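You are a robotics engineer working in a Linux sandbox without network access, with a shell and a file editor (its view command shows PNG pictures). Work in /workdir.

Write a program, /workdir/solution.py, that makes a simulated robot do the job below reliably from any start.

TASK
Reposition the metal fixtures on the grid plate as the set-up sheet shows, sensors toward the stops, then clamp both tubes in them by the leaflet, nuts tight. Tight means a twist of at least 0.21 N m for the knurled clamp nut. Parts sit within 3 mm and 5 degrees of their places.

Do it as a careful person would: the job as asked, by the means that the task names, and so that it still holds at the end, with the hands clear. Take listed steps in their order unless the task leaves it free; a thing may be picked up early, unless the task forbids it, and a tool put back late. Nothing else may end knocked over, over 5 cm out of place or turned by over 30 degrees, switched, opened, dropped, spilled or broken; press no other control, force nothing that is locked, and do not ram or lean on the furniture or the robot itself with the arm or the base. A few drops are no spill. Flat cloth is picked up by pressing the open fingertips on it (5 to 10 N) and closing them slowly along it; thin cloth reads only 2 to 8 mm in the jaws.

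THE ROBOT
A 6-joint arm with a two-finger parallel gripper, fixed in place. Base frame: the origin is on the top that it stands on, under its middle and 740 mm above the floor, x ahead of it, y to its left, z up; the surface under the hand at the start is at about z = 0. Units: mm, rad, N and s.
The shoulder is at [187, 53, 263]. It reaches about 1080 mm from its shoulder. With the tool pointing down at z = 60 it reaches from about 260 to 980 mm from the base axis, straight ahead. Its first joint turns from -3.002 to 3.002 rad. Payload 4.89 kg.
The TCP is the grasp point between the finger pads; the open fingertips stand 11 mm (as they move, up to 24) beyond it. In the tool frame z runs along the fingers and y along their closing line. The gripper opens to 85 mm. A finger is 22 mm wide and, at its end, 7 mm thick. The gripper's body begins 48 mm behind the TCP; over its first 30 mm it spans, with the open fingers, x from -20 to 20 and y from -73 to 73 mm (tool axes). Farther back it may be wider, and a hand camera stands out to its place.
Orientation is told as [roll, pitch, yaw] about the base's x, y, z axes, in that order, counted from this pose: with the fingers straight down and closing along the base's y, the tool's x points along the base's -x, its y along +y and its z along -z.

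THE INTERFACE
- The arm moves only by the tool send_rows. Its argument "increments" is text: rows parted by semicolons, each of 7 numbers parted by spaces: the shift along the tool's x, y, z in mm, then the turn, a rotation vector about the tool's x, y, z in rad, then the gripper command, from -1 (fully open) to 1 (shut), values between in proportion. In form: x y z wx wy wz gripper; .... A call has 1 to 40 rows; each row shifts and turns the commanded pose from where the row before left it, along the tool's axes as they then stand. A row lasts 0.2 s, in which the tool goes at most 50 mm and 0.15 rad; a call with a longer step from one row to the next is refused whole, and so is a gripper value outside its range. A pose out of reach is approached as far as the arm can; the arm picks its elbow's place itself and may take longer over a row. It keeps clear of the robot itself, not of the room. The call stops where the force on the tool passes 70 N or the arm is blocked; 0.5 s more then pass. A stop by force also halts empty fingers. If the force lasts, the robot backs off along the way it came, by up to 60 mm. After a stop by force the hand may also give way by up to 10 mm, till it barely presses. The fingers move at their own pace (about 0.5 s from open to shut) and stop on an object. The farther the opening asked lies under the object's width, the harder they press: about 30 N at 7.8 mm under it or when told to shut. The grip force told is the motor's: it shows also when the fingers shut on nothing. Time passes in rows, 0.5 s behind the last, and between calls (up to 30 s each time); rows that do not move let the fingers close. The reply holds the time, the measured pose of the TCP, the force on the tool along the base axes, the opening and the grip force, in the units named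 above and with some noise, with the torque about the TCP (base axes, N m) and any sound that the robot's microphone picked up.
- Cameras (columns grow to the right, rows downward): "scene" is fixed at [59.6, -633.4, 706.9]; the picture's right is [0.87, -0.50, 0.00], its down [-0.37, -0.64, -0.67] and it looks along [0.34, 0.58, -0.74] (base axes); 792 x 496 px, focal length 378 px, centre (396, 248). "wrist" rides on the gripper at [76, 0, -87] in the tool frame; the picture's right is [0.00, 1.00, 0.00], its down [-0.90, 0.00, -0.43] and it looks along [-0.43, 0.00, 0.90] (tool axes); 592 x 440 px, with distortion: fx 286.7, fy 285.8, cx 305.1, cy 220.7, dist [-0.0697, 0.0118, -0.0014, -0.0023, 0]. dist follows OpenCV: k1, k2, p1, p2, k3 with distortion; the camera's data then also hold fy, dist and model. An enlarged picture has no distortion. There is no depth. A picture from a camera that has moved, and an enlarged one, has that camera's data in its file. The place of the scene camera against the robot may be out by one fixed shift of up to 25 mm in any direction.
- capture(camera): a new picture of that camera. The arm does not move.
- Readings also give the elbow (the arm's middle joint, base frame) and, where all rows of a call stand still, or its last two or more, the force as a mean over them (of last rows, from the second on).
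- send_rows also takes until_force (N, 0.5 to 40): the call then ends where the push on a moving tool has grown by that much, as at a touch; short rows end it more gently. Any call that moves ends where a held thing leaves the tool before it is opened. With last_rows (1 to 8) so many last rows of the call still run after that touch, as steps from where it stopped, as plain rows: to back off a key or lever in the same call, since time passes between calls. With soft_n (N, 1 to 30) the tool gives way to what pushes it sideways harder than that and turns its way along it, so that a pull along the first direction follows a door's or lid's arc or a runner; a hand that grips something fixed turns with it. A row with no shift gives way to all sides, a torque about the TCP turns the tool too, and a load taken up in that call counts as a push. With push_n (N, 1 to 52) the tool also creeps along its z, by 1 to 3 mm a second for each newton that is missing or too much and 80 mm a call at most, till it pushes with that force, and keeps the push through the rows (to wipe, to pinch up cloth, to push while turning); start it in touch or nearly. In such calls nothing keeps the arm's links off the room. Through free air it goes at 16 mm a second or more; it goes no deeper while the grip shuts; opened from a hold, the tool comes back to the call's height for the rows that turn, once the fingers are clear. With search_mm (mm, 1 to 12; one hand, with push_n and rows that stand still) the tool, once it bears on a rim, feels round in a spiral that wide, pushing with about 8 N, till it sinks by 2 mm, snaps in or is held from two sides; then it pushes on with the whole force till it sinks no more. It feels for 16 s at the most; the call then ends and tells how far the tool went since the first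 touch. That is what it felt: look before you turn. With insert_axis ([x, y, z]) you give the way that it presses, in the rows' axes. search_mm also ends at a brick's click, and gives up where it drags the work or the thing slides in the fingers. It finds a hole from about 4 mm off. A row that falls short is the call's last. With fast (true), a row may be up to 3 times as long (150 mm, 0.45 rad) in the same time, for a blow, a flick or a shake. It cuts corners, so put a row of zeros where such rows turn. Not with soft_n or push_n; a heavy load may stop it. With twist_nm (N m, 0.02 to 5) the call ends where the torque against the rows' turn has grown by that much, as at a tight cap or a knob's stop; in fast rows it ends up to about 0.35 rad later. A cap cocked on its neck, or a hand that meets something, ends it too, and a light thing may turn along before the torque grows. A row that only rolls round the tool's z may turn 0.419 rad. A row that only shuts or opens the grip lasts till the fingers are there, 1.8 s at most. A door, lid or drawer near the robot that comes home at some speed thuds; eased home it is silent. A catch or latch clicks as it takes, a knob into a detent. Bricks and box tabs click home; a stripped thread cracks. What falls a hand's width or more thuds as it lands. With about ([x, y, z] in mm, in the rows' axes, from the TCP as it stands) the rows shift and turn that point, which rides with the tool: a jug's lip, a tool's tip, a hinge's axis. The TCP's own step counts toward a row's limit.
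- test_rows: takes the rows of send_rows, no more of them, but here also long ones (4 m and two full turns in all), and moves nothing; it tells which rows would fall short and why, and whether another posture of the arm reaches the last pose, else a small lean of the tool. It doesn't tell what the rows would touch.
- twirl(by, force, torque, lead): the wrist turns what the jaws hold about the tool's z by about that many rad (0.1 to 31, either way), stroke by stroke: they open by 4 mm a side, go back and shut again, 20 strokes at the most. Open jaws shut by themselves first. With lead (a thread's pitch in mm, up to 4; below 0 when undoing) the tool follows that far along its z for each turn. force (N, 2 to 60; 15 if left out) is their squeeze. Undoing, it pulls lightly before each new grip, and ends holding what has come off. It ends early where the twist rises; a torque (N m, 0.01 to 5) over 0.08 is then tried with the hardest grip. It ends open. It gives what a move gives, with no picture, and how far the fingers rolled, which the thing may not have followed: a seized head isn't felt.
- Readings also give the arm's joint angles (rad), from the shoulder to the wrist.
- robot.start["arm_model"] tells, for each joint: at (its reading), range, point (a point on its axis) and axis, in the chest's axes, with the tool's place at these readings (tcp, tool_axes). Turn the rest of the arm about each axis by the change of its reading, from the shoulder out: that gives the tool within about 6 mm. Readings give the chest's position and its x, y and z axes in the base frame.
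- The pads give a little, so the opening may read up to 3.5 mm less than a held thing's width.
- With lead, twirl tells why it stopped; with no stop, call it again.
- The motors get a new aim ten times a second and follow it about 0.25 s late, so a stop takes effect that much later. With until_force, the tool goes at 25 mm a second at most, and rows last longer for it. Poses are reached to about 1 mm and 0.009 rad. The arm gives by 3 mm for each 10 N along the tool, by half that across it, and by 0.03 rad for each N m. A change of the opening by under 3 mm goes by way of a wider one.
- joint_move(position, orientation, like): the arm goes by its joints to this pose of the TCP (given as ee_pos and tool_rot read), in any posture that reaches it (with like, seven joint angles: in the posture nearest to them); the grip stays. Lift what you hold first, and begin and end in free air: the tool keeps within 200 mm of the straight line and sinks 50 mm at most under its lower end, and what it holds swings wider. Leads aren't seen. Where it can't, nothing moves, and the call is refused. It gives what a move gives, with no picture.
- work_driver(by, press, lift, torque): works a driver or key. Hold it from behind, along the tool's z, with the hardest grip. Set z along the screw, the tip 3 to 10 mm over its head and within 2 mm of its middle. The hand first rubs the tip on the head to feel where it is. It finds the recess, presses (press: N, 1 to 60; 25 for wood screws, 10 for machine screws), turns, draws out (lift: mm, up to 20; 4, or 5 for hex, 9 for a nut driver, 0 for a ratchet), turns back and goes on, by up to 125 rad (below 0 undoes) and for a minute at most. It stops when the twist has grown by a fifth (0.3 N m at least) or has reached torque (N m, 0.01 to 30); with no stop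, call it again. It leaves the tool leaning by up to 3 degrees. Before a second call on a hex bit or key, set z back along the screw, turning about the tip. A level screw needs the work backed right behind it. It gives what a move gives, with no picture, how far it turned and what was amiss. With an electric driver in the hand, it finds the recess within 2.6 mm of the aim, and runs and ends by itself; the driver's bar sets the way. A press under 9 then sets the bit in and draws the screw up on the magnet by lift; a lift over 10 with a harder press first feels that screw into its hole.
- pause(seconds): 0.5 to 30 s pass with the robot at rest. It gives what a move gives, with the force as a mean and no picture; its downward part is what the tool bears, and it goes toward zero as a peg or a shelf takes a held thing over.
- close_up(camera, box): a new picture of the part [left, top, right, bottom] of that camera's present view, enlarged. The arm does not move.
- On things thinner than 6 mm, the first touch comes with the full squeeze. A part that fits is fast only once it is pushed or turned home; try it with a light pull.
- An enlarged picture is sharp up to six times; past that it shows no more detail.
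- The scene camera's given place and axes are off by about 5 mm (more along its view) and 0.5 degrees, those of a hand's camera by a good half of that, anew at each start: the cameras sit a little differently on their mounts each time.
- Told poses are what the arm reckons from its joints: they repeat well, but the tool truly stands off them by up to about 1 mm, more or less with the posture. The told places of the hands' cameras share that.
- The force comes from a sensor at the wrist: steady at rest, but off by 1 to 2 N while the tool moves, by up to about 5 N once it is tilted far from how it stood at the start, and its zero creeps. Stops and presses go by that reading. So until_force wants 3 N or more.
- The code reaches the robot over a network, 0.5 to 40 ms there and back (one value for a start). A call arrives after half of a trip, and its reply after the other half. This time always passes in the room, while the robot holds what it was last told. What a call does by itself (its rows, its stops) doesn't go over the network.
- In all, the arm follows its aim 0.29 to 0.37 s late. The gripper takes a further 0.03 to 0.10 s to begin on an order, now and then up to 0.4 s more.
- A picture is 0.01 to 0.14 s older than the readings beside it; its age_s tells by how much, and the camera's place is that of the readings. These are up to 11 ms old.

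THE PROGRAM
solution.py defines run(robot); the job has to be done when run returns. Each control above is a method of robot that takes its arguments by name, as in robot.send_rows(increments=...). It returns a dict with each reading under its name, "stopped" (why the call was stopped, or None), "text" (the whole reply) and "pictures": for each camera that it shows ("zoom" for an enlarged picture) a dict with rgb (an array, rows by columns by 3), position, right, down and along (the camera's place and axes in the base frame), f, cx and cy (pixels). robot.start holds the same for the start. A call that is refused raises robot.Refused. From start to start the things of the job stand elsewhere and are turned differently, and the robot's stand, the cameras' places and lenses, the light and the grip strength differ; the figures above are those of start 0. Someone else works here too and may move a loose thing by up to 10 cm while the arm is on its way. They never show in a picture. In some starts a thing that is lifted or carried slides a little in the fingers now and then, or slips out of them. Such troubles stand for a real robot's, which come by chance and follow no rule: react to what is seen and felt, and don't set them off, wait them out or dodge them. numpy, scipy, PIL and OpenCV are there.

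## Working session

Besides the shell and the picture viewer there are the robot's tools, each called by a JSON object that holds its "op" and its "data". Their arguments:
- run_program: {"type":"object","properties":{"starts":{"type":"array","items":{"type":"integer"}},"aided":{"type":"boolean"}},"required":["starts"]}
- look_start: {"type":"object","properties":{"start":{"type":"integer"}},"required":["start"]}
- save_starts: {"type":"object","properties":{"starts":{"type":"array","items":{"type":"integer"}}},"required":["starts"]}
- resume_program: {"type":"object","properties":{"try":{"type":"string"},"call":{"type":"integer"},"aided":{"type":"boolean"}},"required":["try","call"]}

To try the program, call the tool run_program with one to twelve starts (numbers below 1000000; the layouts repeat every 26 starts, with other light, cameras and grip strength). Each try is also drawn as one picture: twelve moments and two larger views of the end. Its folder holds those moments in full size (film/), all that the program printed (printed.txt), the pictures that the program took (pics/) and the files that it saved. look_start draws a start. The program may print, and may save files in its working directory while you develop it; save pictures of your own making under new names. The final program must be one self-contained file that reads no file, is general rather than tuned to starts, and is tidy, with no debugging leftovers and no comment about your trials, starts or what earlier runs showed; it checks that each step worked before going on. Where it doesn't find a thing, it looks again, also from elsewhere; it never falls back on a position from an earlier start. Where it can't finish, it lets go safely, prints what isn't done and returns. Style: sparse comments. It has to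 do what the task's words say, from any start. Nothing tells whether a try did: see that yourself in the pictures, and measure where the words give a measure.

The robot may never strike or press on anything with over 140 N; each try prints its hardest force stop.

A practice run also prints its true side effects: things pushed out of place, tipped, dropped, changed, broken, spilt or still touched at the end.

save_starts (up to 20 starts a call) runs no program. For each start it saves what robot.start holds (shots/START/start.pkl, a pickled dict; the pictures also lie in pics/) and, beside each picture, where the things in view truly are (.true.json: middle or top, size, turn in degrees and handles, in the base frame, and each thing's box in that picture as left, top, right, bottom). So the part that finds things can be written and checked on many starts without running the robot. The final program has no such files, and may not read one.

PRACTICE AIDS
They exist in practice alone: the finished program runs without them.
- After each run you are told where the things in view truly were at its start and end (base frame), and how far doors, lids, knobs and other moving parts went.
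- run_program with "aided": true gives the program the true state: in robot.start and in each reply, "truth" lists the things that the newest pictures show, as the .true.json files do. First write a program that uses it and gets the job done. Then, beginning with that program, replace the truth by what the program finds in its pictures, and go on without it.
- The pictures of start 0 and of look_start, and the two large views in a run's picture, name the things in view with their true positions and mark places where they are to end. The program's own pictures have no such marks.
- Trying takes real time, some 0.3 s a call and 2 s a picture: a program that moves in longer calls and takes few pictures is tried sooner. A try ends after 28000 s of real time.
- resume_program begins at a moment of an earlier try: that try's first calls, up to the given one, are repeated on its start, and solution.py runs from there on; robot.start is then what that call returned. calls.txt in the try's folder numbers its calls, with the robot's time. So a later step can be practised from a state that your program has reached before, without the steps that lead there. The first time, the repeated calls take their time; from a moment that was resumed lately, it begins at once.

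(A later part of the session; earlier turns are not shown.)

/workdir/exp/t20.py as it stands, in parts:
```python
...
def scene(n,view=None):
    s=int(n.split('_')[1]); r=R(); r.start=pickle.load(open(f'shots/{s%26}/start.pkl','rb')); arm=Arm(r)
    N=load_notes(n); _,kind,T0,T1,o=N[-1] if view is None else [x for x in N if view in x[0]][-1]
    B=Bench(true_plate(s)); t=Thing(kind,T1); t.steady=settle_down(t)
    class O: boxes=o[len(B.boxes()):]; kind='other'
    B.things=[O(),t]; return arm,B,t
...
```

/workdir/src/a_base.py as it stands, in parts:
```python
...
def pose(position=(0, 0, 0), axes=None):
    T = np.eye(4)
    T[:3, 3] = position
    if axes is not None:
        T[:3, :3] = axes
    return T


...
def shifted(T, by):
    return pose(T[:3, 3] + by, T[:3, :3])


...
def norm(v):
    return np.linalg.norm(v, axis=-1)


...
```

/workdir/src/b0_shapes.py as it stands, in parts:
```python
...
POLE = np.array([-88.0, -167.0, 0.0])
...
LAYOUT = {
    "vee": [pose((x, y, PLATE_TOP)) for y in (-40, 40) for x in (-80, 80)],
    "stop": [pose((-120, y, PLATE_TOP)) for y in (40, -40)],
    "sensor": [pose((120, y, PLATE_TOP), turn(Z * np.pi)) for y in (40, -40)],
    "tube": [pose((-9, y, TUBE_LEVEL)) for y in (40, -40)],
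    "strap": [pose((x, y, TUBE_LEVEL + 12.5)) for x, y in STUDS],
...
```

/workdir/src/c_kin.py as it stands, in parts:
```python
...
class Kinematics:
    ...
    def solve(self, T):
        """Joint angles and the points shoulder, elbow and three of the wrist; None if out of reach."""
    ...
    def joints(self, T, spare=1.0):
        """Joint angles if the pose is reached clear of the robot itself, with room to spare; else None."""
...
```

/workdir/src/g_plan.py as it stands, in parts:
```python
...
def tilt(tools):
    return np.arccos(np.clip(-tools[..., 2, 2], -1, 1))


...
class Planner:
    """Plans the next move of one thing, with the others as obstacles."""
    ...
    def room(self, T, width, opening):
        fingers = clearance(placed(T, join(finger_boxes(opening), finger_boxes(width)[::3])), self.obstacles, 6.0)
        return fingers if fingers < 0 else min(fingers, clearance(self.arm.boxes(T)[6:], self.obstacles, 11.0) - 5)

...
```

{"op": "run_program", "data": {"starts": [1,2,3,5,12,14,19,25], "aided": true}}

```text
start 1: the program ran to its end; ended at 938 s after 339 calls; force stops 0; side effects: none; picture: runs/015_start1/film.png
truly, at the start (base frame, mm): vee fixture middle [385.0, 4.0, 30.0], turned -135.0 degrees; vee fixture middle [640.0, -251.0, 30.0], turned -135.0 degrees; vee fixture middle [442.0, 60.0, 30.0], turned -135.0 degrees; vee fixture middle [696.0, -194.0, 30.0], turned -135.0 degrees; end stop middle [541.0, 111.0, 10.0], turned 45.0 degrees; end stop middle [708.0, -54.0, 10.0], turned 43.0 degrees; sensor post middle [394.0, -232.0, 38.0], turned 147.0 degrees; sensor post middle [589.0, -420.0, 38.0], turned 128.0 degrees; cut tube middle [277.0, 168.0, 31.0], turned 45.0 degrees; cut tube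 middle [317.0, 136.0, 31.0], turned 45.0 degrees; clamp strap middle [820.0, -304.0, 10.0], turned -99.0 degrees; thick washer middle [539.0, -373.0, 4.0], turned 114.0 degrees; clamp strap middle [485.0, -478.0, 10.0], turned 169.0 degrees; thick washer middle [729.0, -265.0, 4.0], turned 101.0 degrees; knurled clamp nut middle [678.0, -451.0, 10.0], turned 71.0 degrees; knurled clamp nut middle [732.0, -397.0, 10.0], turned 24.0 degrees
truly, at the end (base frame, mm): vee fixture middle [442.0, -81.0, 30.0], turned -45.0 degrees; vee fixture middle [555.0, -194.0, 30.0], turned -45.0 degrees; vee fixture middle [499.0, -25.0, 30.0], turned -45.0 degrees; vee fixture middle [612.0, -138.0, 30.0], turned -45.0 degrees; end stop middle [470.0, 4.0, 43.0], turned 135.0 degrees; end stop middle [414.0, -53.0, 43.0], turned -45.0 degrees; sensor post middle [580.0, -219.0, 43.0], turned -45.0 degrees; sensor post middle [636.0, -163.0, 43.0], turned -45.0 degrees; cut tube middle [493.0, -132.0, 55.0], turned -45.0 degrees; cut tube middle [549.0, -75.0, 55.0], turned -45.0 degrees; clamp strap middle [498.0, -82.0, 70.0], turned -45.0 degrees; thick washer middle [555.0, -137.0, 84.0], turned 133.0 degrees; clamp strap middle [555.0, -139.0, 70.0], turned -45.0 degrees; thick washer middle [499.0, -81.0, 84.0], turned 145.0 degrees; knurled clamp nut middle [555.0, -138.0, 98.0], turned 6.0 degrees; knurled clamp nut middle [499.0, -81.0, 98.0], turned -28.0 degrees

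start 2: the program ran to its end; ended at 894 s after 322 calls; force stops 1, the hardest at 70 N; side effects: none; picture: runs/015_start2/film.png
truly, at the start (base frame, mm): vee fixture middle [385.0, -67.0, 30.0], turned -135.0 degrees; vee fixture middle [640.0, -322.0, 30.0], turned -135.0 degrees; vee fixture middle [442.0, -11.0, 30.0], turned -135.0 degrees; vee fixture middle [697.0, -265.0, 30.0], turned -135.0 degrees; end stop middle [551.0, 30.0, 10.0], turned -135.0 degrees; end stop middle [725.0, -237.0, 43.0], turned -135.0 degrees; sensor post middle [393.0, -299.0, 38.0], turned -148.0 degrees; sensor post middle [660.0, -658.0, 38.0], turned -176.0 degrees; cut tube middle [277.0, 98.0, 31.0], turned 45.0 degrees; cut tube middle [387.0, 31.0, 19.0], turned 46.0 degrees; clamp strap middle [773.0, -314.0, 10.0], turned 137.0 degrees; thick washer middle [702.0, -534.0, 4.0], turned -129.0 degrees; clamp strap middle [827.0, -398.0, 10.0], turned 56.0 degrees; thick washer middle [570.0, -546.0, 4.0], turned 133.0 degrees; knurled clamp nut middle [607.0, -476.0, 10.0], turned -52.0 degrees; knurled clamp nut middle [755.0, -449.0, 10.0], turned 16.0 degrees
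truly, at the end (base frame, mm): vee fixture middle [442.0, -152.0, 30.0], turned -45.0 degrees; vee fixture middle [555.0, -265.0, 30.0], turned -45.0 degrees; vee fixture middle [499.0, -96.0, 30.0], turned -45.0 degrees; vee fixture middle [612.0, -209.0, 30.0], turned 135.0 degrees; end stop middle [470.0, -67.0, 43.0], turned -45.0 degrees; end stop middle [413.0, -124.0, 43.0], turned -45.0 degrees; sensor post middle [636.0, -233.0, 43.0], turned -45.0 degrees; sensor post middle [580.0, -290.0, 43.0], turned -45.0 degrees; cut tube middle [492.0, -202.0, 55.0], turned -45.0 degrees; cut tube middle [549.0, -146.0, 55.0], turned -45.0 degrees; clamp strap middle [498.0, -151.0, 70.0], turned 135.0 degrees; thick washer middle [556.0, -208.0, 84.0], turned -129.0 degrees; clamp strap middle [556.0, -209.0, 70.0], turned 135.0 degrees; thick washer middle [499.0, -152.0, 84.0], turned 164.0 degrees; knurled clamp nut middle [499.0, -152.0, 98.0], turned -141.0 degrees; knurled clamp nut middle [555.0, -209.0, 98.0], turned -83.0 degrees
sensor: it is not seen where it should be

start 3: the program ran to its end; ended at 869 s after 289 calls; force stops 0; side effects: none; picture: runs/015_start3/film.png
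truly, at the start (base frame, mm): vee fixture middle [421.0, -32.0, 30.0], turned -135.0 degrees; vee fixture middle [675.0, -286.0, 30.0], turned -135.0 degrees; vee fixture middle [537.0, 92.0, 25.0], turned 23.0 degrees; vee fixture middle [732.0, -230.0, 30.0], turned -135.0 degrees; end stop middle [506.0, 53.0, 43.0], turned -135.0 degrees; end stop middle [760.0, -202.0, 43.0], turned -135.0 degrees; sensor post middle [474.0, -363.0, 38.0], turned -9.0 degrees; sensor post middle [825.0, -537.0, 38.0], turned 130.0 degrees; cut tube middle [313.0, 133.0, 31.0], turned 45.0 degrees; cut tube middle [353.0, 101.0, 31.0], turned 45.0 degrees; clamp strap middle [838.0, -312.0, 10.0], turned -40.0 degrees; thick washer middle [563.0, -458.0, 4.0], turned 122.0 degrees; clamp strap middle [938.0, -400.0, 10.0], turned 91.0 degrees; thick washer middle [757.0, -429.0, 4.0], turned 155.0 degrees; knurled clamp nut middle [570.0, -400.0, 10.0], turned 41.0 degrees; knurled clamp nut middle [581.0, -511.0, 10.0], turned 140.0 degrees
truly, at the end (base frame, mm): vee fixture middle [477.0, -117.0, 30.0], turned -45.0 degrees; vee fixture middle [590.0, -230.0, 30.0], turned -45.0 degrees; vee fixture middle [534.0, -60.0, 30.0], turned 135.0 degrees; vee fixture middle [647.0, -173.0, 30.0], turned 135.0 degrees; end stop middle [506.0, -32.0, 43.0], turned -45.0 degrees; end stop middle [449.0, -88.0, 43.0], turned -45.0 degrees; sensor post middle [672.0, -198.0, 43.0], turned -45.0 degrees; sensor post middle [615.0, -255.0, 43.0], turned -45.0 degrees; cut tube middle [528.0, -167.0, 55.0], turned -45.0 degrees; cut tube middle [585.0, -111.0, 55.0], turned -45.0 degrees; clamp strap middle [534.0, -116.0, 70.0], turned -45.0 degrees; thick washer middle [534.0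, -116.0, 84.0], turned 150.0 degrees; clamp strap middle [591.0, -173.0, 70.0], turned -45.0 degrees; thick washer middle [591.0, -173.0, 84.0], turned 167.0 degrees; knurled clamp nut middle [534.0, -117.0, 98.0], turned -60.0 degrees; knurled clamp nut middle [590.0, -173.0, 98.0], turned 79.0 degrees

start 5: the program ran to its end; ended at 927 s after 344 calls; force stops 0; side effects: none; picture: runs/015_start5/film.png
truly, at the start (base frame, mm): vee fixture middle [275.0, -270.0, 30.0], turned -180.0 degrees; vee fixture middle [275.0, -630.0, 30.0], turned -180.0 degrees; vee fixture middle [439.0, -243.0, 25.0], turned 2.0 degrees; vee fixture middle [355.0, -630.0, 30.0], turned -180.0 degrees; end stop middle [395.0, -270.0, 43.0], turned -180.0 degrees; end stop middle [456.0, -619.0, 10.0], turned 97.0 degrees; sensor post middle [299.0, -194.0, 38.0], turned -95.0 degrees; sensor post middle [270.0, -810.0, 38.0], turned 104.0 degrees; cut tube middle [315.0, -77.0, 31.0], turned 0.0 degrees; cut tube middle [321.0, -128.0, 31.0], turned 0.0 degrees; clamp strap middle [385.0, -758.0, 10.0], turned -90.0 degrees; thick washer middle [203.0, -802.0, 4.0], turned 118.0 degrees; clamp strap middle [421.0, -916.0, 10.0], turned 28.0 degrees; thick washer middle [321.0, -715.0, 4.0], turned -117.0 degrees; knurled clamp nut middle [68.0, -627.0, 10.0], turned -80.0 degrees; knurled clamp nut middle [104.0, -703.0, 10.0], turned 154.0 degrees
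truly, at the end (base frame, mm): vee fixture middle [255.0, -370.0, 30.0], turned -90.0 degrees; vee fixture middle [255.0, -530.0, 29.0], turned -90.0 degrees; vee fixture middle [335.0, -370.0, 30.0], turned -90.0 degrees; vee fixture middle [335.0, -530.0, 30.0], turned -90.0 degrees; end stop middle [335.0, -330.0, 43.0], turned -90.0 degrees; end stop middle [255.0, -330.0, 43.0], turned -90.0 degrees; sensor post middle [255.0, -565.0, 43.0], turned -90.0 degrees; sensor post middle [335.0, -565.0, 43.0], turned -90.0 degrees; cut tube middle [255.0, -441.0, 55.0], turned -90.0 degrees; cut tube middle [335.0, -441.0, 55.0], turned -90.0 degrees; clamp strap middle [296.0, -410.0, 70.0], turned -90.0 degrees; thick washer middle [295.0, -489.0, 84.0], turned 133.0 degrees; clamp strap middle [296.0, -489.0, 70.0], turned 90.0 degrees; knurled clamp nut middle [295.0, -490.0, 98.0], turned -144.0 degrees; knurled clamp nut middle [295.0, -410.0, 98.0], turned 100.0 degrees; leaflet middle [578.0, -689.0, 133.0], turned -90.0 degrees
nut: the grip missed

start 12: the program ran to its end; ended at 762 s after 453 calls; force stops 0; side effects: none; picture: runs/015_start12/film.png
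truly, at the start (base frame, mm): vee fixture middle [275.0, -270.0, 30.0], turned -180.0 degrees; vee fixture middle [275.0, -630.0, 30.0], turned -180.0 degrees; vee fixture middle [355.0, -270.0, 30.0], turned -180.0 degrees; vee fixture middle [355.0, -630.0, 30.0], turned -180.0 degrees; end stop middle [461.0, -291.0, 10.0], turned -1.0 degrees; end stop middle [395.0, -630.0, 43.0], turned -180.0 degrees; sensor post middle [148.0, -318.0, 38.0], turned 3.0 degrees; sensor post middle [67.0, -441.0, 38.0], turned -55.0 degrees; cut tube middle [315.0, -77.0, 31.0], turned 0.0 degrees; cut tube middle [340.0, -181.0, 12.0], turned -166.0 degrees; clamp strap middle [320.0, -753.0, 10.0], turned 69.0 degrees; thick washer middle [131.0, -575.0, 4.0], turned -75.0 degrees; clamp strap middle [379.0, -859.0, 10.0], turned -145.0 degrees; thick washer middle [97.0, -712.0, 4.0], turned 79.0 degrees; knurled clamp nut middle [212.0, -740.0, 10.0], turned -32.0 degrees; knurled clamp nut middle [34.0, -720.0, 10.0], turned 36.0 degrees
truly, at the end (base frame, mm): vee fixture middle [255.0, -370.0, 30.0], turned -90.0 degrees; vee fixture middle [255.0, -530.0, 30.0], turned -90.0 degrees; vee fixture middle [335.0, -370.0, 30.0], turned -90.0 degrees; vee fixture middle [335.0, -530.0, 30.0], turned 90.0 degrees; end stop middle [335.0, -330.0, 43.0], turned 90.0 degrees; end stop middle [255.0, -330.0, 43.0], turned -90.0 degrees; sensor post middle [86.0, -263.0, 19.0], turned 46.0 degrees; sensor post middle [335.0, -565.0, 43.0], turned -90.0 degrees; cut tube middle [315.0, -77.0, 31.0], turned 0.0 degrees; cut tube middle [340.0, -181.0, 12.0], turned -166.0 degrees; clamp strap middle [320.0, -753.0, 10.0], turned 69.0 degrees; thick washer middle [131.0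, -575.0, 4.0], turned -75.0 degrees; clamp strap middle [379.0, -859.0, 10.0], turned -145.0 degrees; thick washer middle [97.0, -712.0, 4.0], turned 79.0 degrees; knurled clamp nut middle [212.0, -740.0, 10.0], turned -32.0 degrees; knurled clamp nut middle [34.0, -720.0, 10.0], turned 36.0 degrees
sensor: it is not seen where it should be
sensor: it is not seen where it should be
sensor: it is not seen where it should be
sensor: it is not seen where it should be
sensor: it is not seen where it should be
sensor: it is not seen where it should be
sensor: it is not seen where it should be
sensor: it is not seen where it should be
sensor: it is not seen where it should be
sensor: it is not seen where it should be
sensor: it is not seen where it should be
sensor: it is not seen where it should be
sensor: it is not seen where it should be
sensor: it is not seen where it should be
Stopped: a sensor could not be put in its place. Not done: sensor 2, tube 1, tube 2, strap 1, strap 2, washer 1, washer 2, nut 1, nut 2

start 14: the program ran to its end; ended at 963 s after 355 calls; force stops 0; side effects: none; picture: runs/015_start14/film.png
truly, at the start (base frame, mm): vee fixture middle [205.0, -300.0, 30.0], turned -90.0 degrees; vee fixture middle [225.0, -680.0, 30.0], turned -180.0 degrees; vee fixture middle [305.0, -320.0, 30.0], turned -180.0 degrees; vee fixture middle [305.0, -680.0, 30.0], turned -180.0 degrees; end stop middle [345.0, -320.0, 43.0], turned -180.0 degrees; end stop middle [345.0, -680.0, 43.0], turned -180.0 degrees; sensor post middle [128.0, -512.0, 43.0], turned 110.0 degrees; sensor post middle [271.0, -916.0, 38.0], turned -108.0 degrees; cut tube middle [265.0, -127.0, 31.0], turned 0.0 degrees; cut tube middle [271.0, -178.0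, 31.0], turned 0.0 degrees; clamp strap middle [298.0, -783.0, 10.0], turned 71.0 degrees; thick washer middle [70.0, -932.0, 4.0], turned 124.0 degrees; clamp strap middle [150.0, -784.0, 10.0], turned -91.0 degrees; thick washer middle [359.0, -881.0, 4.0], turned -134.0 degrees; knurled clamp nut middle [6.0, -777.0, 10.0], turned -28.0 degrees; knurled clamp nut middle [158.0, -920.0, 10.0], turned 149.0 degrees
truly, at the end (base frame, mm): vee fixture middle [205.0, -420.0, 30.0], turned -90.0 degrees; vee fixture middle [205.0, -580.0, 30.0], turned -90.0 degrees; vee fixture middle [285.0, -420.0, 30.0], turned 90.0 degrees; vee fixture middle [285.0, -580.0, 30.0], turned 90.0 degrees; end stop middle [285.0, -380.0, 43.0], turned -90.0 degrees; end stop middle [205.0, -380.0, 43.0], turned -90.0 degrees; sensor post middle [285.0, -615.0, 43.0], turned -90.0 degrees; sensor post middle [205.0, -615.0, 43.0], turned -90.0 degrees; cut tube middle [205.0, -490.0, 55.0], turned -90.0 degrees; cut tube middle [285.0, -492.0, 55.0], turned -90.0 degrees; clamp strap middle [244.0, -460.0, 70.0], turned 90.0 degrees; thick washer middle [245.0, -540.0, 84.0], turned -88.0 degrees; clamp strap middle [245.0, -539.0, 70.0], turned 89.0 degrees; knurled clamp nut middle [245.0, -460.0, 98.0], turned -73.0 degrees; knurled clamp nut middle [245.0, -540.0, 98.0], turned -169.0 degrees; leaflet middle [527.0, -685.0, 133.0], turned -89.0 degrees
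washer: the grip missed

start 19: the program ran to its end; ended at 1005 s after 399 calls; force stops 0; side effects: none; picture: runs/015_start19/film.png
truly, at the start (base frame, mm): vee fixture middle [275.0, -270.0, 30.0], turned -180.0 degrees; vee fixture middle [275.0, -630.0, 30.0], turned -180.0 degrees; vee fixture middle [355.0, -270.0, 30.0], turned -180.0 degrees; vee fixture middle [355.0, -630.0, 30.0], turned -180.0 degrees; end stop middle [395.0, -270.0, 43.0], turned -180.0 degrees; end stop middle [461.0, -529.0, 10.0], turned 0.0 degrees; sensor post middle [127.0, -518.0, 19.0], turned 169.0 degrees; sensor post middle [47.0, -573.0, 38.0], turned -56.0 degrees; cut tube middle [320.0, 15.0, 16.0], turned -73.0 degrees; cut tube middle [321.0, -128.0, 31.0], turned 0.0 degrees; clamp strap middle [121.0, -853.0, 10.0], turned -49.0 degrees; thick washer middle [250.0, -699.0, 4.0], turned -122.0 degrees; clamp strap middle [379.0, -865.0, 10.0], turned 149.0 degrees; thick washer middle [352.0, -764.0, 4.0], turned 119.0 degrees; knurled clamp nut middle [149.0, -763.0, 10.0], turned -68.0 degrees; knurled clamp nut middle [271.0, -785.0, 10.0], turned -53.0 degrees
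truly, at the end (base frame, mm): vee fixture middle [255.0, -370.0, 30.0], turned -90.0 degrees; vee fixture middle [255.0, -530.0, 30.0], turned -90.0 degrees; vee fixture middle [335.0, -370.0, 30.0], turned 90.0 degrees; vee fixture middle [335.0, -530.0, 30.0], turned -90.0 degrees; end stop middle [335.0, -330.0, 43.0], turned -90.0 degrees; end stop middle [255.0, -330.0, 43.0], turned 90.0 degrees; sensor post middle [335.0, -565.0, 43.0], turned -90.0 degrees; sensor post middle [255.0, -565.0, 43.0], turned -90.0 degrees; cut tube middle [255.0, -440.0, 55.0], turned -90.0 degrees; cut tube middle [335.0, -442.0, 55.0], turned -90.0 degrees; clamp strap middle [295.0, -490.0, 70.0], turned 90.0 degrees; clamp strap middle [295.0, -410.0, 70.0], turned 90.0 degrees; thick washer middle [296.0, -490.0, 84.0], turned 119.0 degrees; knurled clamp nut middle [295.0, -490.0, 98.0], turned -161.0 degrees; knurled clamp nut middle [295.0, -410.0, 98.0], turned -136.0 degrees; leaflet middle [593.0, -681.0, 133.0], turned -92.0 degrees
sensor: the grip missed
sensor: it has shifted in the fingers

start 25: the program ran to its end; ended at 876 s after 303 calls; force stops 0; side effects: none; picture: runs/015_start25/film.png
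truly, at the start (base frame, mm): vee fixture middle [385.0, 4.0, 30.0], turned -135.0 degrees; vee fixture middle [640.0, -251.0, 30.0], turned -135.0 degrees; vee fixture middle [502.0, 145.0, 10.0], turned -116.0 degrees; vee fixture middle [696.0, -194.0, 30.0], turned -135.0 degrees; end stop middle [470.0, 88.0, 43.0], turned -135.0 degrees; end stop middle [725.0, -166.0, 43.0], turned -135.0 degrees; sensor post middle [481.0, -295.0, 15.0], turned 115.0 degrees; sensor post middle [808.0, -362.0, 38.0], turned -16.0 degrees; cut tube middle [277.0, 168.0, 31.0], turned 45.0 degrees; cut tube middle [317.0, 136.0, 31.0], turned 45.0 degrees; clamp strap middle [776.0, -256.0, 10.0], turned -1.0 degrees; thick washer middle [435.0, -313.0, 4.0], turned -105.0 degrees; clamp strap middle [930.0, -344.0, 10.0], turned -133.0 degrees; thick washer middle [750.0, -121.0, 4.0], turned 142.0 degrees; knurled clamp nut middle [682.0, -365.0, 10.0], turned 4.0 degrees; knurled clamp nut middle [560.0, -383.0, 10.0], turned -154.0 degrees
truly, at the end (base frame, mm): vee fixture middle [442.0, -81.0, 30.0], turned -45.0 degrees; vee fixture middle [555.0, -195.0, 30.0], turned -45.0 degrees; vee fixture middle [499.0, -25.0, 30.0], turned 135.0 degrees; vee fixture middle [612.0, -138.0, 30.0], turned 135.0 degrees; end stop middle [470.0, 3.0, 43.0], turned -45.0 degrees; end stop middle [414.0, -53.0, 43.0], turned -45.0 degrees; sensor post middle [636.0, -163.0, 43.0], turned -45.0 degrees; sensor post middle [580.0, -219.0, 43.0], turned -45.0 degrees; cut tube middle [493.0, -132.0, 55.0], turned -45.0 degrees; cut tube middle [549.0, -75.0, 55.0], turned -45.0 degrees; clamp strap middle [499.0, -81.0, 70.0], turned 135.0 degrees; thick washer middle [499.0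, -81.0, 84.0], turned -75.0 degrees; clamp strap middle [555.0, -138.0, 70.0], turned -45.0 degrees; thick washer middle [556.0, -138.0, 84.0], turned 75.0 degrees; knurled clamp nut middle [555.0, -138.0, 98.0], turned -79.0 degrees; knurled clamp nut middle [499.0, -81.0, 98.0], turned 123.0 degrees
```

```bash
cd /workdir; grep -n "MISHAP\|force on the tool pass\|blocked" runs/015_start*/log.txt | cut -c1-260
```

```text
runs/015_start12/log.txt:248:  210 MISHAP it is not seen where it should be
runs/015_start12/log.txt:276:  237 MISHAP it is not seen where it should be
runs/015_start12/log.txt:304:  265 MISHAP it is not seen where it should be
runs/015_start12/log.txt:332:  291 MISHAP it is not seen where it should be
runs/015_start12/log.txt:360:  316 MISHAP it is not seen where it should be
runs/015_start12/log.txt:388:  342 MISHAP it is not seen where it should be
runs/015_start12/log.txt:416:  365 MISHAP it is not seen where it should be
runs/015_start12/log.txt:444:  389 MISHAP it is not seen where it should be
runs/015_start12/log.txt:472:  413 MISHAP it is not seen where it should be
runs/015_start12/log.txt:500:  435 MISHAP it is not seen where it should be
runs/015_start12/log.txt:528:  458 MISHAP it is not seen where it should be
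runs/015_start12/log.txt:556:  483 MISHAP it is not seen where it should be
runs/015_start12/log.txt:584:  508 MISHAP it is not seen where it should be
runs/015_start12/log.txt:612:  529 MISHAP it is not seen where it should be
runs/015_start14/log.txt:417:  308 MISHAP the grip missed
runs/015_start19/log.txt:335:  268 MISHAP the grip missed
runs/015_start19/log.txt:360:  285 MISHAP it has shifted in the fingers
runs/015_start2/log.txt:252:  217 MISHAP it is not seen where it should be
runs/015_start2/log.txt:506:  587 twirl [ 555.9 -209.5  116.8] the force on the tool passed its limit at 70 N (the readings are from after the stop); the commanded pose is now the measured one ['t: 874.1', 'wrist_torque: [-0.1, 0.12, 0.06]', 'finger_force: 20.
runs/015_start5/log.txt:476:  340 MISHAP the grip missed
```

```bash
cd /workdir && sed -n '494,520p' runs/015_start2/log.txt | cut -c1-330; echo; sed -n '238,280p' runs/015_start12/log.txt | cut -c1-150; grep -n "found sensor" runs/015_start12/log.txt | head -5
```

```text
  489 rows 13 {} [ 554.6 -209.8  157.2] [-0.45 -0.65 -0.02] [ 0.3 -0.5  0.1] 31.5 None ['t: 696.6', 'mean force: [-0.21, -0.06, -0.01]', 'wrist_torque: [0.09, 0.06, 0.0]', 'finger_force: 20.8']
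  489 VIEW 68
  490 holes 19 0.07
  490 in hand 68 [1.15 1.03 1.01 0.38 0.38 0.42 0.38 0.36] [-0.21  0.21  0.02] [0.02 0.09 0.  ] plate [0.07 0.45 0.14]
  490 rows 1 {} [ 555.4 -208.9  142.7] [0.01 0.34 0.36] [ 0.3 -0.4  0.2] 31.5 None ['t: 697.6', 'wrist_torque: [0.06, 0.07, 0.01]', 'finger_force: 20.5']
  491 rows 10 {'until_force': 6} [ 555.  -208.6  123.8] [-0.4   0.57  8.45] [-0.1  0.1  1.5] 31.5 stopped in row 9: the force on the tool changed by as much as was asked; the commanded pose now lies on the row's line, as far along as the tool got ['t: 699.9', 'wrist_torque: [0.04, 0.0, 0.01]', 'finger_force: 20.8']
  491 short [-0.41  0.56  7.46] [-0.1  0.1  1.5]
  492 rows 2 {} [ 555.5 -210.1  123.8] [ 0.1  -0.93  0.  ] [-0.2 -0.5  1.1] 41.5 None ['t: 701.7', 'mean force: [-0.15, -0.39, 1.04]', 'wrist_torque: [0.04, -0.03, 0.01]', 'finger_force: 0.0']
  492 rows 1 {} [ 555.1 -208.7  123.5] [-0.02 -0.11 -0.04] [ 0.  -0.6  0.5] 41.5 None ['t: 702.5', 'wrist_torque: [0.07, 0.0, 0.01]', 'finger_force: 0.0']
  522 twirl [ 555.1 -208.8  120.9] None ['t: 766.5', 'mean force: [0.1, 0.12, 1.07]', 'wrist_torque: [0.0, 0.01, 0.02]', 'finger_force: 0.1', 'fingers rolled: 18.151', 'strokes: 7']
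  551 twirl [ 554.9 -208.4  117.1] None ['t: 828.4', 'mean force: [0.18, 0.16, 0.68]', 'wrist_torque: [-0.02, 0.05, 0.01]', 'finger_force: 0.0', 'fingers rolled: 15.708', 'strokes: 6']
  585 twirl [ 555.9 -209.5  116.6] the twist at the wrist rose to the torque asked for ['t: 873.3', 'mean force: [0.41, 0.31, 0.74]', 'wrist_torque: [-0.06, 0.06, 0.01]', 'finger_force: 0.0', 'fingers rolled: 5.445', 'strokes: 5']
  587 twirl [ 555.9 -209.5  116.8] the force on the tool passed its limit at 70 N (the readings are from after the stop); the commanded pose is now the measured one ['t: 874.1', 'wrist_torque: [-0.1, 0.12, 0.06]', 'finger_force: 20.3', 'stops so far: 1, the hardest at 70 N', 'fingers rolled: 0.0', 'strokes: 0']
  599 twirl [ 555.5 -209.3  116.7] the twist at the wrist rose to the torque asked for ['t: 885.9', 'mean force: [0.43, -0.04, 0.76]', 'wrist_torque: [0.0, 0.03, 0.0]', 'finger_force: 0.1', 'stops so far: 1, the hardest at 70 N', 'fingers rolled: 0.0', 'strokes: 2']
  600 rows 2 {} [ 555.5 -209.3  116.7] [0. 0. 0.] [0.3 0.2 0.8] 50.0 None ['t: 887.1', 'mean force: [0.36, 0.07, 0.75]', 'wrist_torque: [-0.03, 0.05, 0.01]', 'finger_force: 0.1', 'stops so far: 1, the hardest at 70 N']
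  600 rows 4 {} [ 555.8 -209.2  181.6] [ 0.3  0.1 -0.1] [ 0.5 -0.1  0.5] 50.0 None ['t: 888.5', 'wrist_torque: [0.02, 0.09, 0.0]', 'finger_force: 0.1', 'stops so far: 1, the hardest at 70 N']
  601 rows 2 {} [ 555.8 -209.2  181.5] [ 0.06  0.02 -0.12] [ 0.4 -0.3  0.5] 84.8 None ['t: 889.8', 'mean force: [0.5, -0.15, 0.55]', 'wrist_torque: [0.05, 0.07, 0.0]', 'finger_force: 0.0', 'stops so far: 1, the hardest at 70 N']
  601 VIEW 69
  601 holes 21 0.07
  601 measure nut [69] 1.05 [-0.19  0.18  0.02] [ 0.02 -0.    0.  ]
  601 placed True 0.27
  602 rows 1 {} [ 555.8 -209.2  181.5] [ 0.06  0.02 -0.12] [ 0.7 -0.2  0.7] 84.8 None ['t: 890.6', 'mean force: [0.45, -0.15, 0.56]', 'wrist_torque: [0.03, 0.1, 0.01]', 'finger_force: 0.1', 'stops so far: 1, the hardest at 70 N']
  602 rows 2 {} [ 555.8 -209.2  181.5] [ 0.06  0.02 -0.12] [ 0.4 -0.2  0.7] 84.8 None ['t: 891.7', 'mean force: [0.49, -0.18, 0.53]', 'wrist_torque: [0.03, 0.06, 0.01]', 'finger_force: 0.1', 'stops so far: 1, the hardest at 70 N']
  603 rows 7 {} [ 556.6 -235.5  322.8] [-0.44  0.1   0.03] [0.3 0.7 0.7] 84.8 None ['t: 893.7', 'mean force: [0.09, 0.82, 1.17]', 'wrist_torque: [-0.1, 0.04, 0.05]', 'finger_force: 0.2', 'stops so far: 1, the hardest at 70 N']
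  604 VIEW 70

  207 rows 2 {} [ 335.5 -570.4  138.5] [0.57 0.72 0.09] [ 0.1  0.  -0.5] 85.0 None ['t: 258.4', 'mean force: [0.21, -0.09, -0.44]', 'wrist_torque: [0.
  208 VIEW 36
  208 holes 12 0.05
  208 measure sensor [36] 1.12 [ 0.14 -0.05 -0.07] [-0.13  0.03 -0.06]
  208 placed True 0.26
  208 ===== sensor [120. -40.  18.] from [-131.87 -142.26   44.  ] t 258.4
  208 plan w 28 cost 0.15 tilts 0.0 0.0 True True
  209 rows 15 {} [ 153.  -317.7  133.3] [ 0.48 -0.37 -0.42] [-0.1  0.  -0.2] 85.0 None ['t: 262.3', 'mean force: [-0.39, 0.27, -0.36]', 'wrist_torque:
  210 VIEW 37
  210 measure sensor [37] 0.0 [-0.35  1.44  0.01] [-0.01 -0.04  0.65]
  210 MISHAP it is not seen where it should be
  210 rows 1 {} [ 152.9 -317.   170.3] [0.34 0.37 0.3 ] [ 0.5 -0.1 -0.5] 85.0 None ['t: 263.2', 'wrist_torque: [0.05, 0.08, 0.0]', 'finger_force: 0.1'
  211 rows 2 {} [ 153.  -317.   170.1] [0.44 0.37 0.1 ] [ 0.3  0.  -0.8] 85.0 None ['t: 264.3', 'mean force: [0.28, 0.08, -0.73]', 'wrist_torque: [0.0
  211 rows 7 {} [ 206.6 -284.7  302.1] [ 0.46  0.31 -0.18] [-0.2 -0.4  0. ] 85.0 None ['t: 266.4', 'mean force: [0.03, 0.23, 0.27]', 'wrist_torque: [0
  212 VIEW 38
  213 rows 7 {} [ 205.2 -423.5  283.4] [ 0.11  0.07 -0.33] [0.5 0.1 0.4] 85.0 None ['t: 268.6', 'mean force: [0.56, 0.14, 0.8]', 'wrist_torque: [-0.05
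  214 VIEW 39
  214 rows 9 {} [ 349.3 -358.4  228.4] [0.2  0.34 0.45] [0.6 0.7 1.9] 85.0 None ['t: 271.2', 'mean force: [0.81, 0.76, 2.14]', 'wrist_torque: [-0.12, 
  216 VIEW 40
  218 found sensor 1.09 [-192.27 -203.37   15.52] [ 0.98 -0.    0.18]
  218 ===== sensor [120. -40.  18.] from [-192.27 -203.37   15.59] t 271.2
  219 rows 13 {} [ 154.4 -256.2  166.7] [ 0.39 -0.46 -0.37] [ 0.6 -0.5  0. ] 85.0 None ['t: 276.4', 'mean force: [-0.1, -0.43, -0.15]', 'wrist_torque:
  220 VIEW 41
  221 rows 7 {} [ 115.7 -320.4  164.7] [ 0.36  0.22 -0.01] [ 0.6  0.2 -0.1] 85.0 None ['t: 278.6', 'mean force: [0.47, 0.03, -0.08]', 'wrist_torque: [
  222 VIEW 42
  222 measure sensor [41, 42] 1.09 [ 0.75 -0.22  0.14] [ 0.29 -0.01  0.31]
  229 rows 12 {} [  92.8 -256.9  135.8] [0.64 0.24 0.3 ] [ 0.4 -0.3  0. ] 85.0 None ['t: 287.2', 'mean force: [0.08, -0.14, 0.1]', 'wrist_torque: [0.0
  230 rows 2 {} [  92.8 -256.9  135.7] [0.58 0.21 0.16] [ 0.4 -0.1 -0.2] 0.0 None ['t: 288.8', 'mean force: [0.33, -0.14, 0.04]', 'wrist_torque: [0.02
  231 rows 4 {} [  92.5 -256.9   76.1] [0.34 0.24 0.6 ] [ 0.3 -0.1  0. ] 0.0 None ['t: 290.3', 'wrist_torque: [0.01, 0.05, 0.01]', 'finger_force: 20.4
  231 rows 7 {'until_force': 5} [  92.6 -257.1   68. ] [ 0.41  0.01 12.43] [ 0.3 -0.2  0.9] 0.0 stopped in row 5: the force on the tool changed by as 
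  233 rows 16 {'push_n': 7} [  91.4 -279.    58.1] [-0.79  2.11 -9.9 ] [0.4 0.1 0.5] 0.0 None ['t: 295.7', 'wrist_torque: [-0.03, 0.06, 0.01]', 'finge
  233 rows 4 {} [  91.4 -278.8  123.5] [0.  0.2 0.4] [0.7 0.2 0.1] 0.0 None ['t: 297.1', 'wrist_torque: [-0.04, 0.1, 0.01]', 'finger_force: 20.3']
  234 rows 2 {} [  91.4 -278.8  123.4] [ 0.    0.04 -0.02] [0.4 0.  0.4] 85.0 None ['t: 298.8', 'mean force: [0.41, 0.07, 0.15]', 'wrist_torque: [-0.0
  235 rows 5 {} [ 124.2 -334.8  167.3] [-0.28 -0.04  0.23] [ 0.2 -0.1 -0.1] 85.0 None ['t: 300.6', 'mean force: [0.65, -0.31, 0.34]', 'wrist_torque: [
  235 VIEW 43
  236 rows 7 {} [  91.2 -393.2  134.2] [-0.27  0.64 -0.4 ] [0.6 0.3 0. ] 85.0 None ['t: 302.8', 'mean force: [0.77, 0.08, 0.35]', 'wrist_torque: [-0.0
  237 VIEW 44
  237 measure sensor [43, 44] 0.02 [-0.96  0.13  2.8 ] [-3.65  3.42 -7.46]
  237 MISHAP it is not seen where it should be
  238 rows 1 {} [  91.4 -392.9  170. ] [0.01 0.74 0.  ] [ 0.5  0.4 -0.1] 85.0 None ['t: 303.8', 'wrist_torque: [-0.06, 0.08, 0.0]', 'finger_force: 0.0
  238 rows 2 {} [  91.3 -392.9  169.7] [-0.09  0.74 -0.3 ] [ 0.7  0.4 -0.3] 85.0 None ['t: 304.8', 'mean force: [0.54, 0.31, -0.27]', 'wrist_torque: [
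  239 rows 7 {} [ 125.1 -334.7  302.1] [ 0.62  0.06 -0.18] [ 0.2 -0.1 -0.3] 85.0 None ['t: 307.0', 'mean force: [0.3, 0.13, 0.15]', 'wrist_torque: [0.
  240 VIEW 45
31:   68 found sensor 1.17 [  -4.   -226.24   43.54] [0. 0. 1.]
32:   68 found sensor 1.11 [-131.87 -142.26   44.56] [ 0. -0.  1.]
257:  218 found sensor 1.09 [-192.27 -203.37   15.52] [ 0.98 -0.    0.18]
285:  246 found sensor 1.12 [-192.11 -202.9    15.46] [ 0.98 -0.    0.19]
313:  272 found sensor 1.16 [-192.1  -203.3    15.02] [0.98 0.   0.19]
```

```bash
cd /workdir && cat src/c_kin.py exp/notes.py; ./py exp/notes.py 15_12 f37 f38 f40 f41; grep -h "twirl" runs/01[0-5]*/log.txt | grep -A1 "torque asked" | grep -o "fingers rolled: [0-9.-]*" | awk '{print $3}' | tr '\n' ' ' | cut -c1-1500
```

```text
# ---------------------------------------------------------------- the arm's reach

class Kinematics:
    """Closed-form joint angles for the posture family that the arm starts in."""

    def __init__(self, start):
        model = start["arm_model"]
        used = [0, 1, 3, 4, 5, 6]
        chest = np.array([0.0, 0.0, start["chest position"][2]])
        p = np.array(model["point"])[used] + chest
        axes = np.array(model["axis"])[used]
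        tcp = np.array(model["tcp"]) + chest
        self.root = p[0]
        self.side = (p[5] - p[0]) @ axes[1]
        self.upper = norm(np.cross(p[2] - p[1], axes[1]))
        self.fore = norm(np.cross(p[3] - p[2], axes[1]))
        self.neck = abs((p[5] - p[4]) @ axes[4])
        self.hand = (tcp - p[4]) @ axes[5]
        self.limits = np.array(model["range"])[used]

    def solve(self, T):
        """Joint angles and the points shoulder, elbow and three of the wrist; None if out of reach."""
        tool_z = T[:3, 2]
        third = T[:3, 3] - self.hand * tool_z
        d = third - self.root
        radius = np.hypot(d[0], d[1])
        if radius < self.side + 40:
            return None
        swing = np.arctan2(d[1], d[0]) - np.arcsin(self.side / radius)
        out = np.array([np.cos(swing), np.sin(swing), 0.0])
        across = np.array([-out[1], out[0], 0.0])
        pitch = np.arctan2(-(tool_z @ out), -tool_z[2])
        neck = -np.cos(pitch) * out + np.sin(pitch) * Z
        second = third + self.neck * neck
        u, h = (second - self.root) @ out, second[2] - self.root[2]
        cosine = (u * u + h * h - self.upper ** 2 - self.fore ** 2) / (2 * self.upper * self.fore)
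        if abs(cosine) > 1:
            return None
        elbow = np.arccos(cosine)
        lift = np.arctan2(u, h) - np.arctan2(self.fore * np.sin(elbow), self.upper + self.fore * cosine)
        q = np.array([swing, lift, elbow, lift + elbow - pitch, np.arccos(np.clip(across @ tool_z, -1, 1)),
                      np.arctan2(-(neck @ T[:3, 1]), neck @ T[:3, 0])])
        bend = self.root + self.upper * (np.sin(lift) * out + np.cos(lift) * Z)
        return q, np.array([self.root + self.side * across, bend, second - self.side * across, second, third])

    def joints(self, T, spare=1.0):
        """Joint angles if the pose is reached clear of the robot itself, with room to spare; else None."""
        solved = self.solve(T)
        if solved is None:
            return None
        q, (_, elbow, first, _, third) = solved
        forearm = elbow + (first - elbow) * np.arange(8)[:, None] / 7
        gap = min((norm((forearm - POLE)[:, :2]) - (90, 90, 90, 72, 72, 72, 72, 96)).min(),
                  norm((third - self.root)[:2]) - 255, norm((T[:3, 3] - self.root)[:2]) - 200)
        left = np.minimum(q - self.limits[:, 0], self.limits[:, 1] - q) - spare * np.array([5, 5, 17, 5, 5, 6]) / 100
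        return q if gap > 6 * spare and left.min() > 0 and np.sin(q[4]) > 0.35 + 0.1 * spare else None

    def coordinates(self, T):
        """Swing, radius of the wrist, height of the TCP and the wrist's three angles."""
        solved = self.solve(T)
        if solved is None:
            return None
        q, points = solved
        radius = (points[4] - self.root) @ [np.cos(q[0]), np.sin(q[0]), 0]
        return np.array([q[0], radius, T[2, 3], q[1] + q[2] - q[3], q[4], q[5]])

    def pose_at(self, coordinates):
        swing, radius, height, pitch, lean, roll = coordinates
        out, across = turn(Z * swing).T[:2]
        neck = -np.cos(pitch) * out + np.sin(pitch) * Z
        tool_z = np.cos(lean) * across + np.sin(lean) * np.cross(neck, across)
        axes = np.c_[neck, np.cross(tool_z, neck), tool_z] @ turn(Z * roll)
        rise = height - self.hand * tool_z[2] + self.neck * neck[2] - self.root[2]
        longest = np.sqrt(max((self.upper + self.fore - 3) ** 2 - rise ** 2, 0)) + self.neck * np.cos(pitch)
        tcp = self.root + min(radius, longest) * out + self.side * across + self.hand * tool_z
        return pose((tcp[0], tcp[1], height), axes)

    def sweep(self, start, end):
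        """Poses from one set of coordinates to another, two for each row of the motion."""
        if np.allclose(start, end):
            return []
        count = 2
        while True:
            poses = [self.pose_at(start + (end - start) * i / count) for i in range(count + 1)]
            steps = [inverse(a) @ b for a, b in zip(poses, poses[1:])]
            longest = max(max(norm(s[:3, 3]) / 21, np.arccos(min(1, (np.trace(s) - 2) / 2)) / 0.07) for s in steps)
            if longest <= 1:
                return poses[1:]
            count = 2 * int(np.ceil(count * longest / 2))


from dev import *
import sys
G=lib(); globals().update(G)
def load_notes(n):
    f=open(run_dir(n)+'/notes.pkl','rb'); out=[]
    while True:
        try: out.append(pickle.load(f))
        except EOFError: return out
def crop(v,kind,poses,others=None,size=440,rad=None):
    sh=SHAPES[kind]; m=apply(poses[0],sh.middle)
    u=v.project(m); r=(rad or max(sh.radius*1.2,25))*v.scale(m); h=size/2; z=h/r
    im=cv2.warpAffine(v.rgb[:,:,::-1],np.array([[z,0,h-z*u[0]],[0,z,h-z*u[1]]]),(size,size),flags=cv2.INTER_CUBIC)
    im=(255*(im/255.)**.7).astype(np.uint8)
    for T,c in zip(poses,((255,255,0),(255,0,255))):
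        for p in (v.project(edge_points(sh,T,v.eye,None if others is None else join(others,v.hand))[0])-u)*z+h:
            if abs(p).max()<3000: cv2.circle(im,(int(p[0]*16),int(p[1]*16)),12,c,-1,cv2.LINE_AA,4)
    cv2.putText(im,str(v.n),(4,16),0,.55,(0,255,255),1)
    return im
if __name__=='__main__':
    ims=[]
    for a in sys.argv[1:]:
        if '_' in a: vs=load_views(a,View); N=load_notes(a); continue
        if a[0]=='f': ims.append(cv2.resize(vs[int(a[1:])].rgb[:,:,::-1],(440,327),interpolation=cv2.INTER_AREA)); continue
        n=[x for x in N if int(a) in x[0]][-1]
        ims.append(crop(vs[int(a)],n[1],n[2:4],n[4]))
    cv2.imwrite('tmp/a.png',grid(ims,min(4,len(ims))))
0.349 0.0 18.326 5.166 0.0 18.326 5.184 0.0 18.326 4.904 0.0 18.326 4.049 0.262 0.0 2.618 4.119 0.157 0.0 18.326 7.261 0.0 18.326 7.069 0.0 18.326 4.643 0.0 18.326 4.485 0.0 18.326 4.398 0.0 18.326 3.91 0.0 18.326 4.8 0.0 18.151 3.927 0.0 18.326 4.381 0.471 0.122 18.326 4.433 0.087 18.326 4.887 0.0 18.5 4.451 0.349 0.0 18.151 5.445 0.0 0.0 18.326 4.59 0.0 18.326 4.835 0.0 18.326 4.136 0.576 0.0 18.326 4.904 0.0 18.326 4.067 0.087 18.326 4.346 0.0 
```

View /workdir/tmp/a.png

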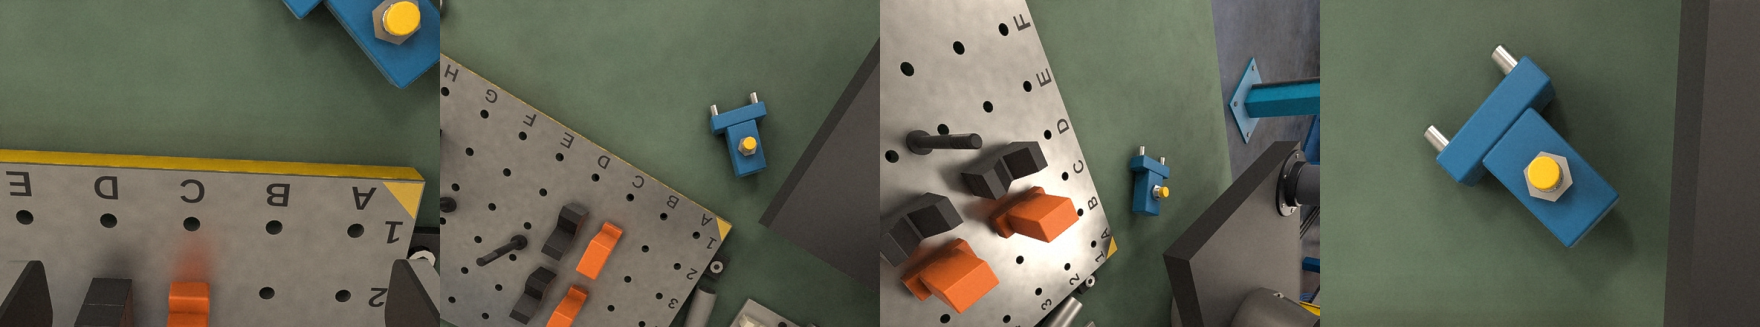

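```bash
cd /workdir && cat > exp/t23.py <<'E'
from exp.t20 import *
arm,B,t=scene('15_12',42); p=Planner(arm,B,t); goal=B.plate@LAYOUT['sensor'][1]
print(t.middle,t.pose[:3,:3],arm.reach.root)
from collections import Counter
for g,picks in p.picks((0.,)):
    for T in t.pose@picks:
        if tilt(T)<1.1 and abs(T[2,1])<.5 and g.cost<0.23:
            s=arm.reach.solve(T)
            q,(_,el,first,_,third)=s
            fore=el+(first-el)*np.arange(8)[:,None]/7
            print(g.width,round(g.cost,2),T[:3,2],'ok' if arm.reach.joints(T) is not None else '--','ok' if arm.reach.joints(shifted(T,Z*95)) is not None else '--',q,round(norm((third-arm.reach.root)[:2])),round((norm((fore-POLE)[:,:2])-(90,90,90,72,72,72,72,96)).min()),round(p.room(T,g.width,g.width+6),1))
print(arm.reach.limits)
E
./py exp/t23.py | cut -c1-150
```

```text
[  92.16 -257.14   15.59] [[-0.13  0.72  0.68]
 [-0.13 -0.69  0.71]
 [ 0.98 -0.    0.19]] [ 60.    0.  262.9]
28 0.15 [-0.58 -0.6  -0.55] -- -- [-1.16  1.51  2.72  4.76  2.46  0.93] 211 107 -48.8
28 0.15 [-0.58 -0.6  -0.55] -- -- [-1.16  1.51  2.72  4.76  2.46 -2.21] 211 107 -48.8
28 0.15 [-0.53 -0.55 -0.65] -- -- [-1.27  1.48  2.79  4.78  2.3   0.87] 206 101 -46.7
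28 0.15 [-0.53 -0.55 -0.65] -- -- [-1.27  1.48  2.79  4.78  2.3  -2.27] 206 101 -46.7
28 0.15 [-0.46 -0.48 -0.75] -- -- [-1.4   1.43  2.86  4.78  2.14  0.8 ] 202 94 -43.9
28 0.15 [-0.46 -0.48 -0.75] -- -- [-1.4   1.43  2.86  4.78  2.14 -2.34] 202 94 -43.9
28 0.15 [-0.39 -0.41 -0.83] -- -- [-1.53  1.37  2.91  4.72  1.99  0.71] 202 83 -40.4
28 0.15 [-0.39 -0.41 -0.83] -- -- [-1.53  1.37  2.91  4.72  1.99 -2.43] 202 83 -40.4
28 0.15 [-0.31 -0.32 -0.89] -- -- [-1.66  1.23  2.96  4.56  1.86  0.63] 205 63 -36.4
28 0.15 [-0.31 -0.32 -0.89] -- -- [-1.66  1.23  2.96  4.56  1.86 -2.51] 205 63 -36.4
28 0.15 [-0.23 -0.24 -0.94] -- -- [-1.77  0.99  2.97  4.25  1.75  0.54] 212 40 -31.8
28 0.15 [-0.23 -0.24 -0.94] -- -- [-1.77  0.99  2.97  4.25  1.75 -2.6 ] 212 40 -31.8
28 0.15 [-0.14 -0.15 -0.98] -- -- [-1.86  0.68  2.96  3.82  1.66  0.47] 224 5 -26.8
28 0.15 [-0.14 -0.15 -0.98] -- -- [-1.86  0.68  2.96  3.82  1.66 -2.67] 224 5 -26.8
28 0.15 [-0.05 -0.05 -1.  ] -- -- [-1.93  0.44  2.91  3.42  1.6   0.4 ] 240 -6 -21.5
28 0.15 [-0.05 -0.05 -1.  ] -- -- [-1.93  0.44  2.91  3.42  1.6  -2.74] 240 -6 -21.5
28 0.15 [ 0.04  0.04 -1.  ] -- -- [-1.99  0.3   2.85  3.1   1.55  0.35] 260 16 -17.1
28 0.15 [ 0.04  0.04 -1.  ] -- -- [-1.99  0.3   2.85  3.1   1.55 -2.8 ] 260 16 -17.1
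28 0.15 [ 0.13  0.13 -0.98] -- -- [-2.04  0.25  2.78  2.85  1.52  0.3 ] 282 -9 -14.0
28 0.15 [ 0.13  0.13 -0.98] -- -- [-2.04  0.25  2.78  2.85  1.52 -2.85] 282 -9 -14.0
28 0.15 [ 0.22  0.22 -0.95] -- -- [-2.07  0.25  2.7   2.65  1.49  0.25] 305 -33 -10.8
28 0.15 [ 0.22  0.22 -0.95] -- -- [-2.07  0.25  2.7   2.65  1.49 -2.89] 305 -33 -10.8
28 0.15 [ 0.3   0.31 -0.9 ] -- -- [-2.1   0.29  2.62  2.47  1.47  0.22] 329 -51 -7.6
28 0.15 [ 0.3   0.31 -0.9 ] -- -- [-2.1   0.29  2.62  2.47  1.47 -2.92] 329 -51 -7.6
28 0.15 [ 0.38  0.39 -0.84] -- -- [-2.12  0.34  2.54  2.32  1.45  0.18] 352 -51 -4.3
28 0.15 [ 0.38  0.39 -0.84] -- -- [-2.12  0.34  2.54  2.32  1.45 -2.96] 352 -51 -4.3
28 0.15 [ 0.45  0.47 -0.76] -- -- [-2.13  0.41  2.46  2.17  1.44  0.15] 374 -48 -2.2
28 0.15 [ 0.45  0.47 -0.76] -- -- [-2.13  0.41  2.46  2.17  1.44 -2.99] 374 -48 -2.2
28 0.15 [ 0.52  0.54 -0.67] -- -- [-2.15  0.49  2.38  2.04  1.43  0.13] 395 -56 -1.8
28 0.15 [ 0.52  0.54 -0.67] -- -- [-2.15  0.49  2.38  2.04  1.43 -3.01] 395 -56 -1.8
28 0.22 [-0.58 -0.6  -0.55] -- -- [-1.21  1.53  2.71  4.82  2.43  0.86] 208 103 -42.0
28 0.22 [-0.58 -0.6  -0.55] -- -- [-1.21  1.53  2.71  4.82  2.43 -2.28] 208 103 -42.0
28 0.22 [-0.53 -0.55 -0.65] -- -- [-1.32  1.49  2.79  4.82  2.27  0.81] 204 97 -39.6
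28 0.22 [-0.53 -0.55 -0.65] -- -- [-1.32  1.49  2.79  4.82  2.27 -2.33] 204 97 -39.6
28 0.22 [-0.46 -0.48 -0.75] -- -- [-1.45  1.44  2.85  4.8   2.11  0.74] 202 91 -36.6
28 0.22 [-0.46 -0.48 -0.75] -- -- [-1.45  1.44  2.85  4.8   2.11 -2.4 ] 202 91 -36.6
28 0.22 [-0.39 -0.41 -0.83] -- -- [-1.58  1.35  2.91  4.72  1.97  0.67] 202 75 -32.8
28 0.22 [-0.39 -0.41 -0.83] -- -- [-1.58  1.35  2.91  4.72  1.97 -2.48] 202 75 -32.8
28 0.22 [-0.31 -0.32 -0.89] -- -- [-1.7   1.19  2.95  4.53  1.84  0.59] 207 55 -28.5
28 0.22 [-0.31 -0.32 -0.89] -- -- [-1.7   1.19  2.95  4.53  1.84 -2.56] 207 55 -28.5
28 0.22 [-0.23 -0.24 -0.94] -- -- [-1.8   0.93  2.96  4.18  1.74  0.51] 216 34 -23.6
28 0.22 [-0.23 -0.24 -0.94] -- -- [-1.8   0.93  2.96  4.18  1.74 -2.63] 216 34 -23.6
28 0.22 [-0.14 -0.15 -0.98] -- -- [-1.89  0.63  2.94  3.75  1.66  0.44] 230 -2 -18.2
28 0.22 [-0.14 -0.15 -0.98] -- -- [-1.89  0.63  2.94  3.75  1.66 -2.7 ] 230 -2 -18.2
28 0.22 [-0.05 -0.05 -1.  ] -- -- [-1.96  0.41  2.89  3.37  1.6   0.38] 247 -5 -12.5
28 0.22 [-0.05 -0.05 -1.  ] -- -- [-1.96  0.41  2.89  3.37  1.6  -2.76] 247 -5 -12.5
28 0.22 [ 0.04  0.04 -1.  ] -- -- [-2.01  0.29  2.82  3.06  1.55  0.33] 268 7 -7.7
28 0.22 [ 0.04  0.04 -1.  ] -- -- [-2.01  0.29  2.82  3.06  1.55 -2.82] 268 7 -7.7
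28 0.22 [ 0.13  0.13 -0.98] -- -- [-2.05  0.25  2.75  2.82  1.52  0.28] 292 -18 -4.3
28 0.22 [ 0.13  0.13 -0.98] -- -- [-2.05  0.25  2.75  2.82  1.52 -2.86] 292 -18 -4.3
28 0.22 [ 0.22  0.22 -0.95] -- -- [-2.08  0.26  2.67  2.62  1.49  0.24] 316 -42 -0.7
28 0.22 [ 0.22  0.22 -0.95] -- -- [-2.08  0.26  2.67  2.62  1.49 -2.9 ] 316 -42 -0.7
28 0.22 [ 0.3   0.31 -0.9 ] -- -- [-2.11  0.3   2.59  2.45  1.47  0.21] 341 -54 -38.4
28 0.22 [ 0.3   0.31 -0.9 ] -- -- [-2.11  0.3   2.59  2.45  1.47 -2.93] 341 -54 -38.4
28 0.22 [ 0.38  0.39 -0.84] -- -- [-2.13  0.35  2.51  2.29  1.46  0.18] 365 -45 -45.9
28 0.22 [ 0.38  0.39 -0.84] -- -- [-2.13  0.35  2.51  2.29  1.46 -2.97] 365 -45 -45.9
[[-2.97  2.97]
 [-1.66  1.95]
 [ 0.03  2.86]
 [-1.15  4.76]
 [-2.97  2.97]
 [-3.05  3.05]]
```

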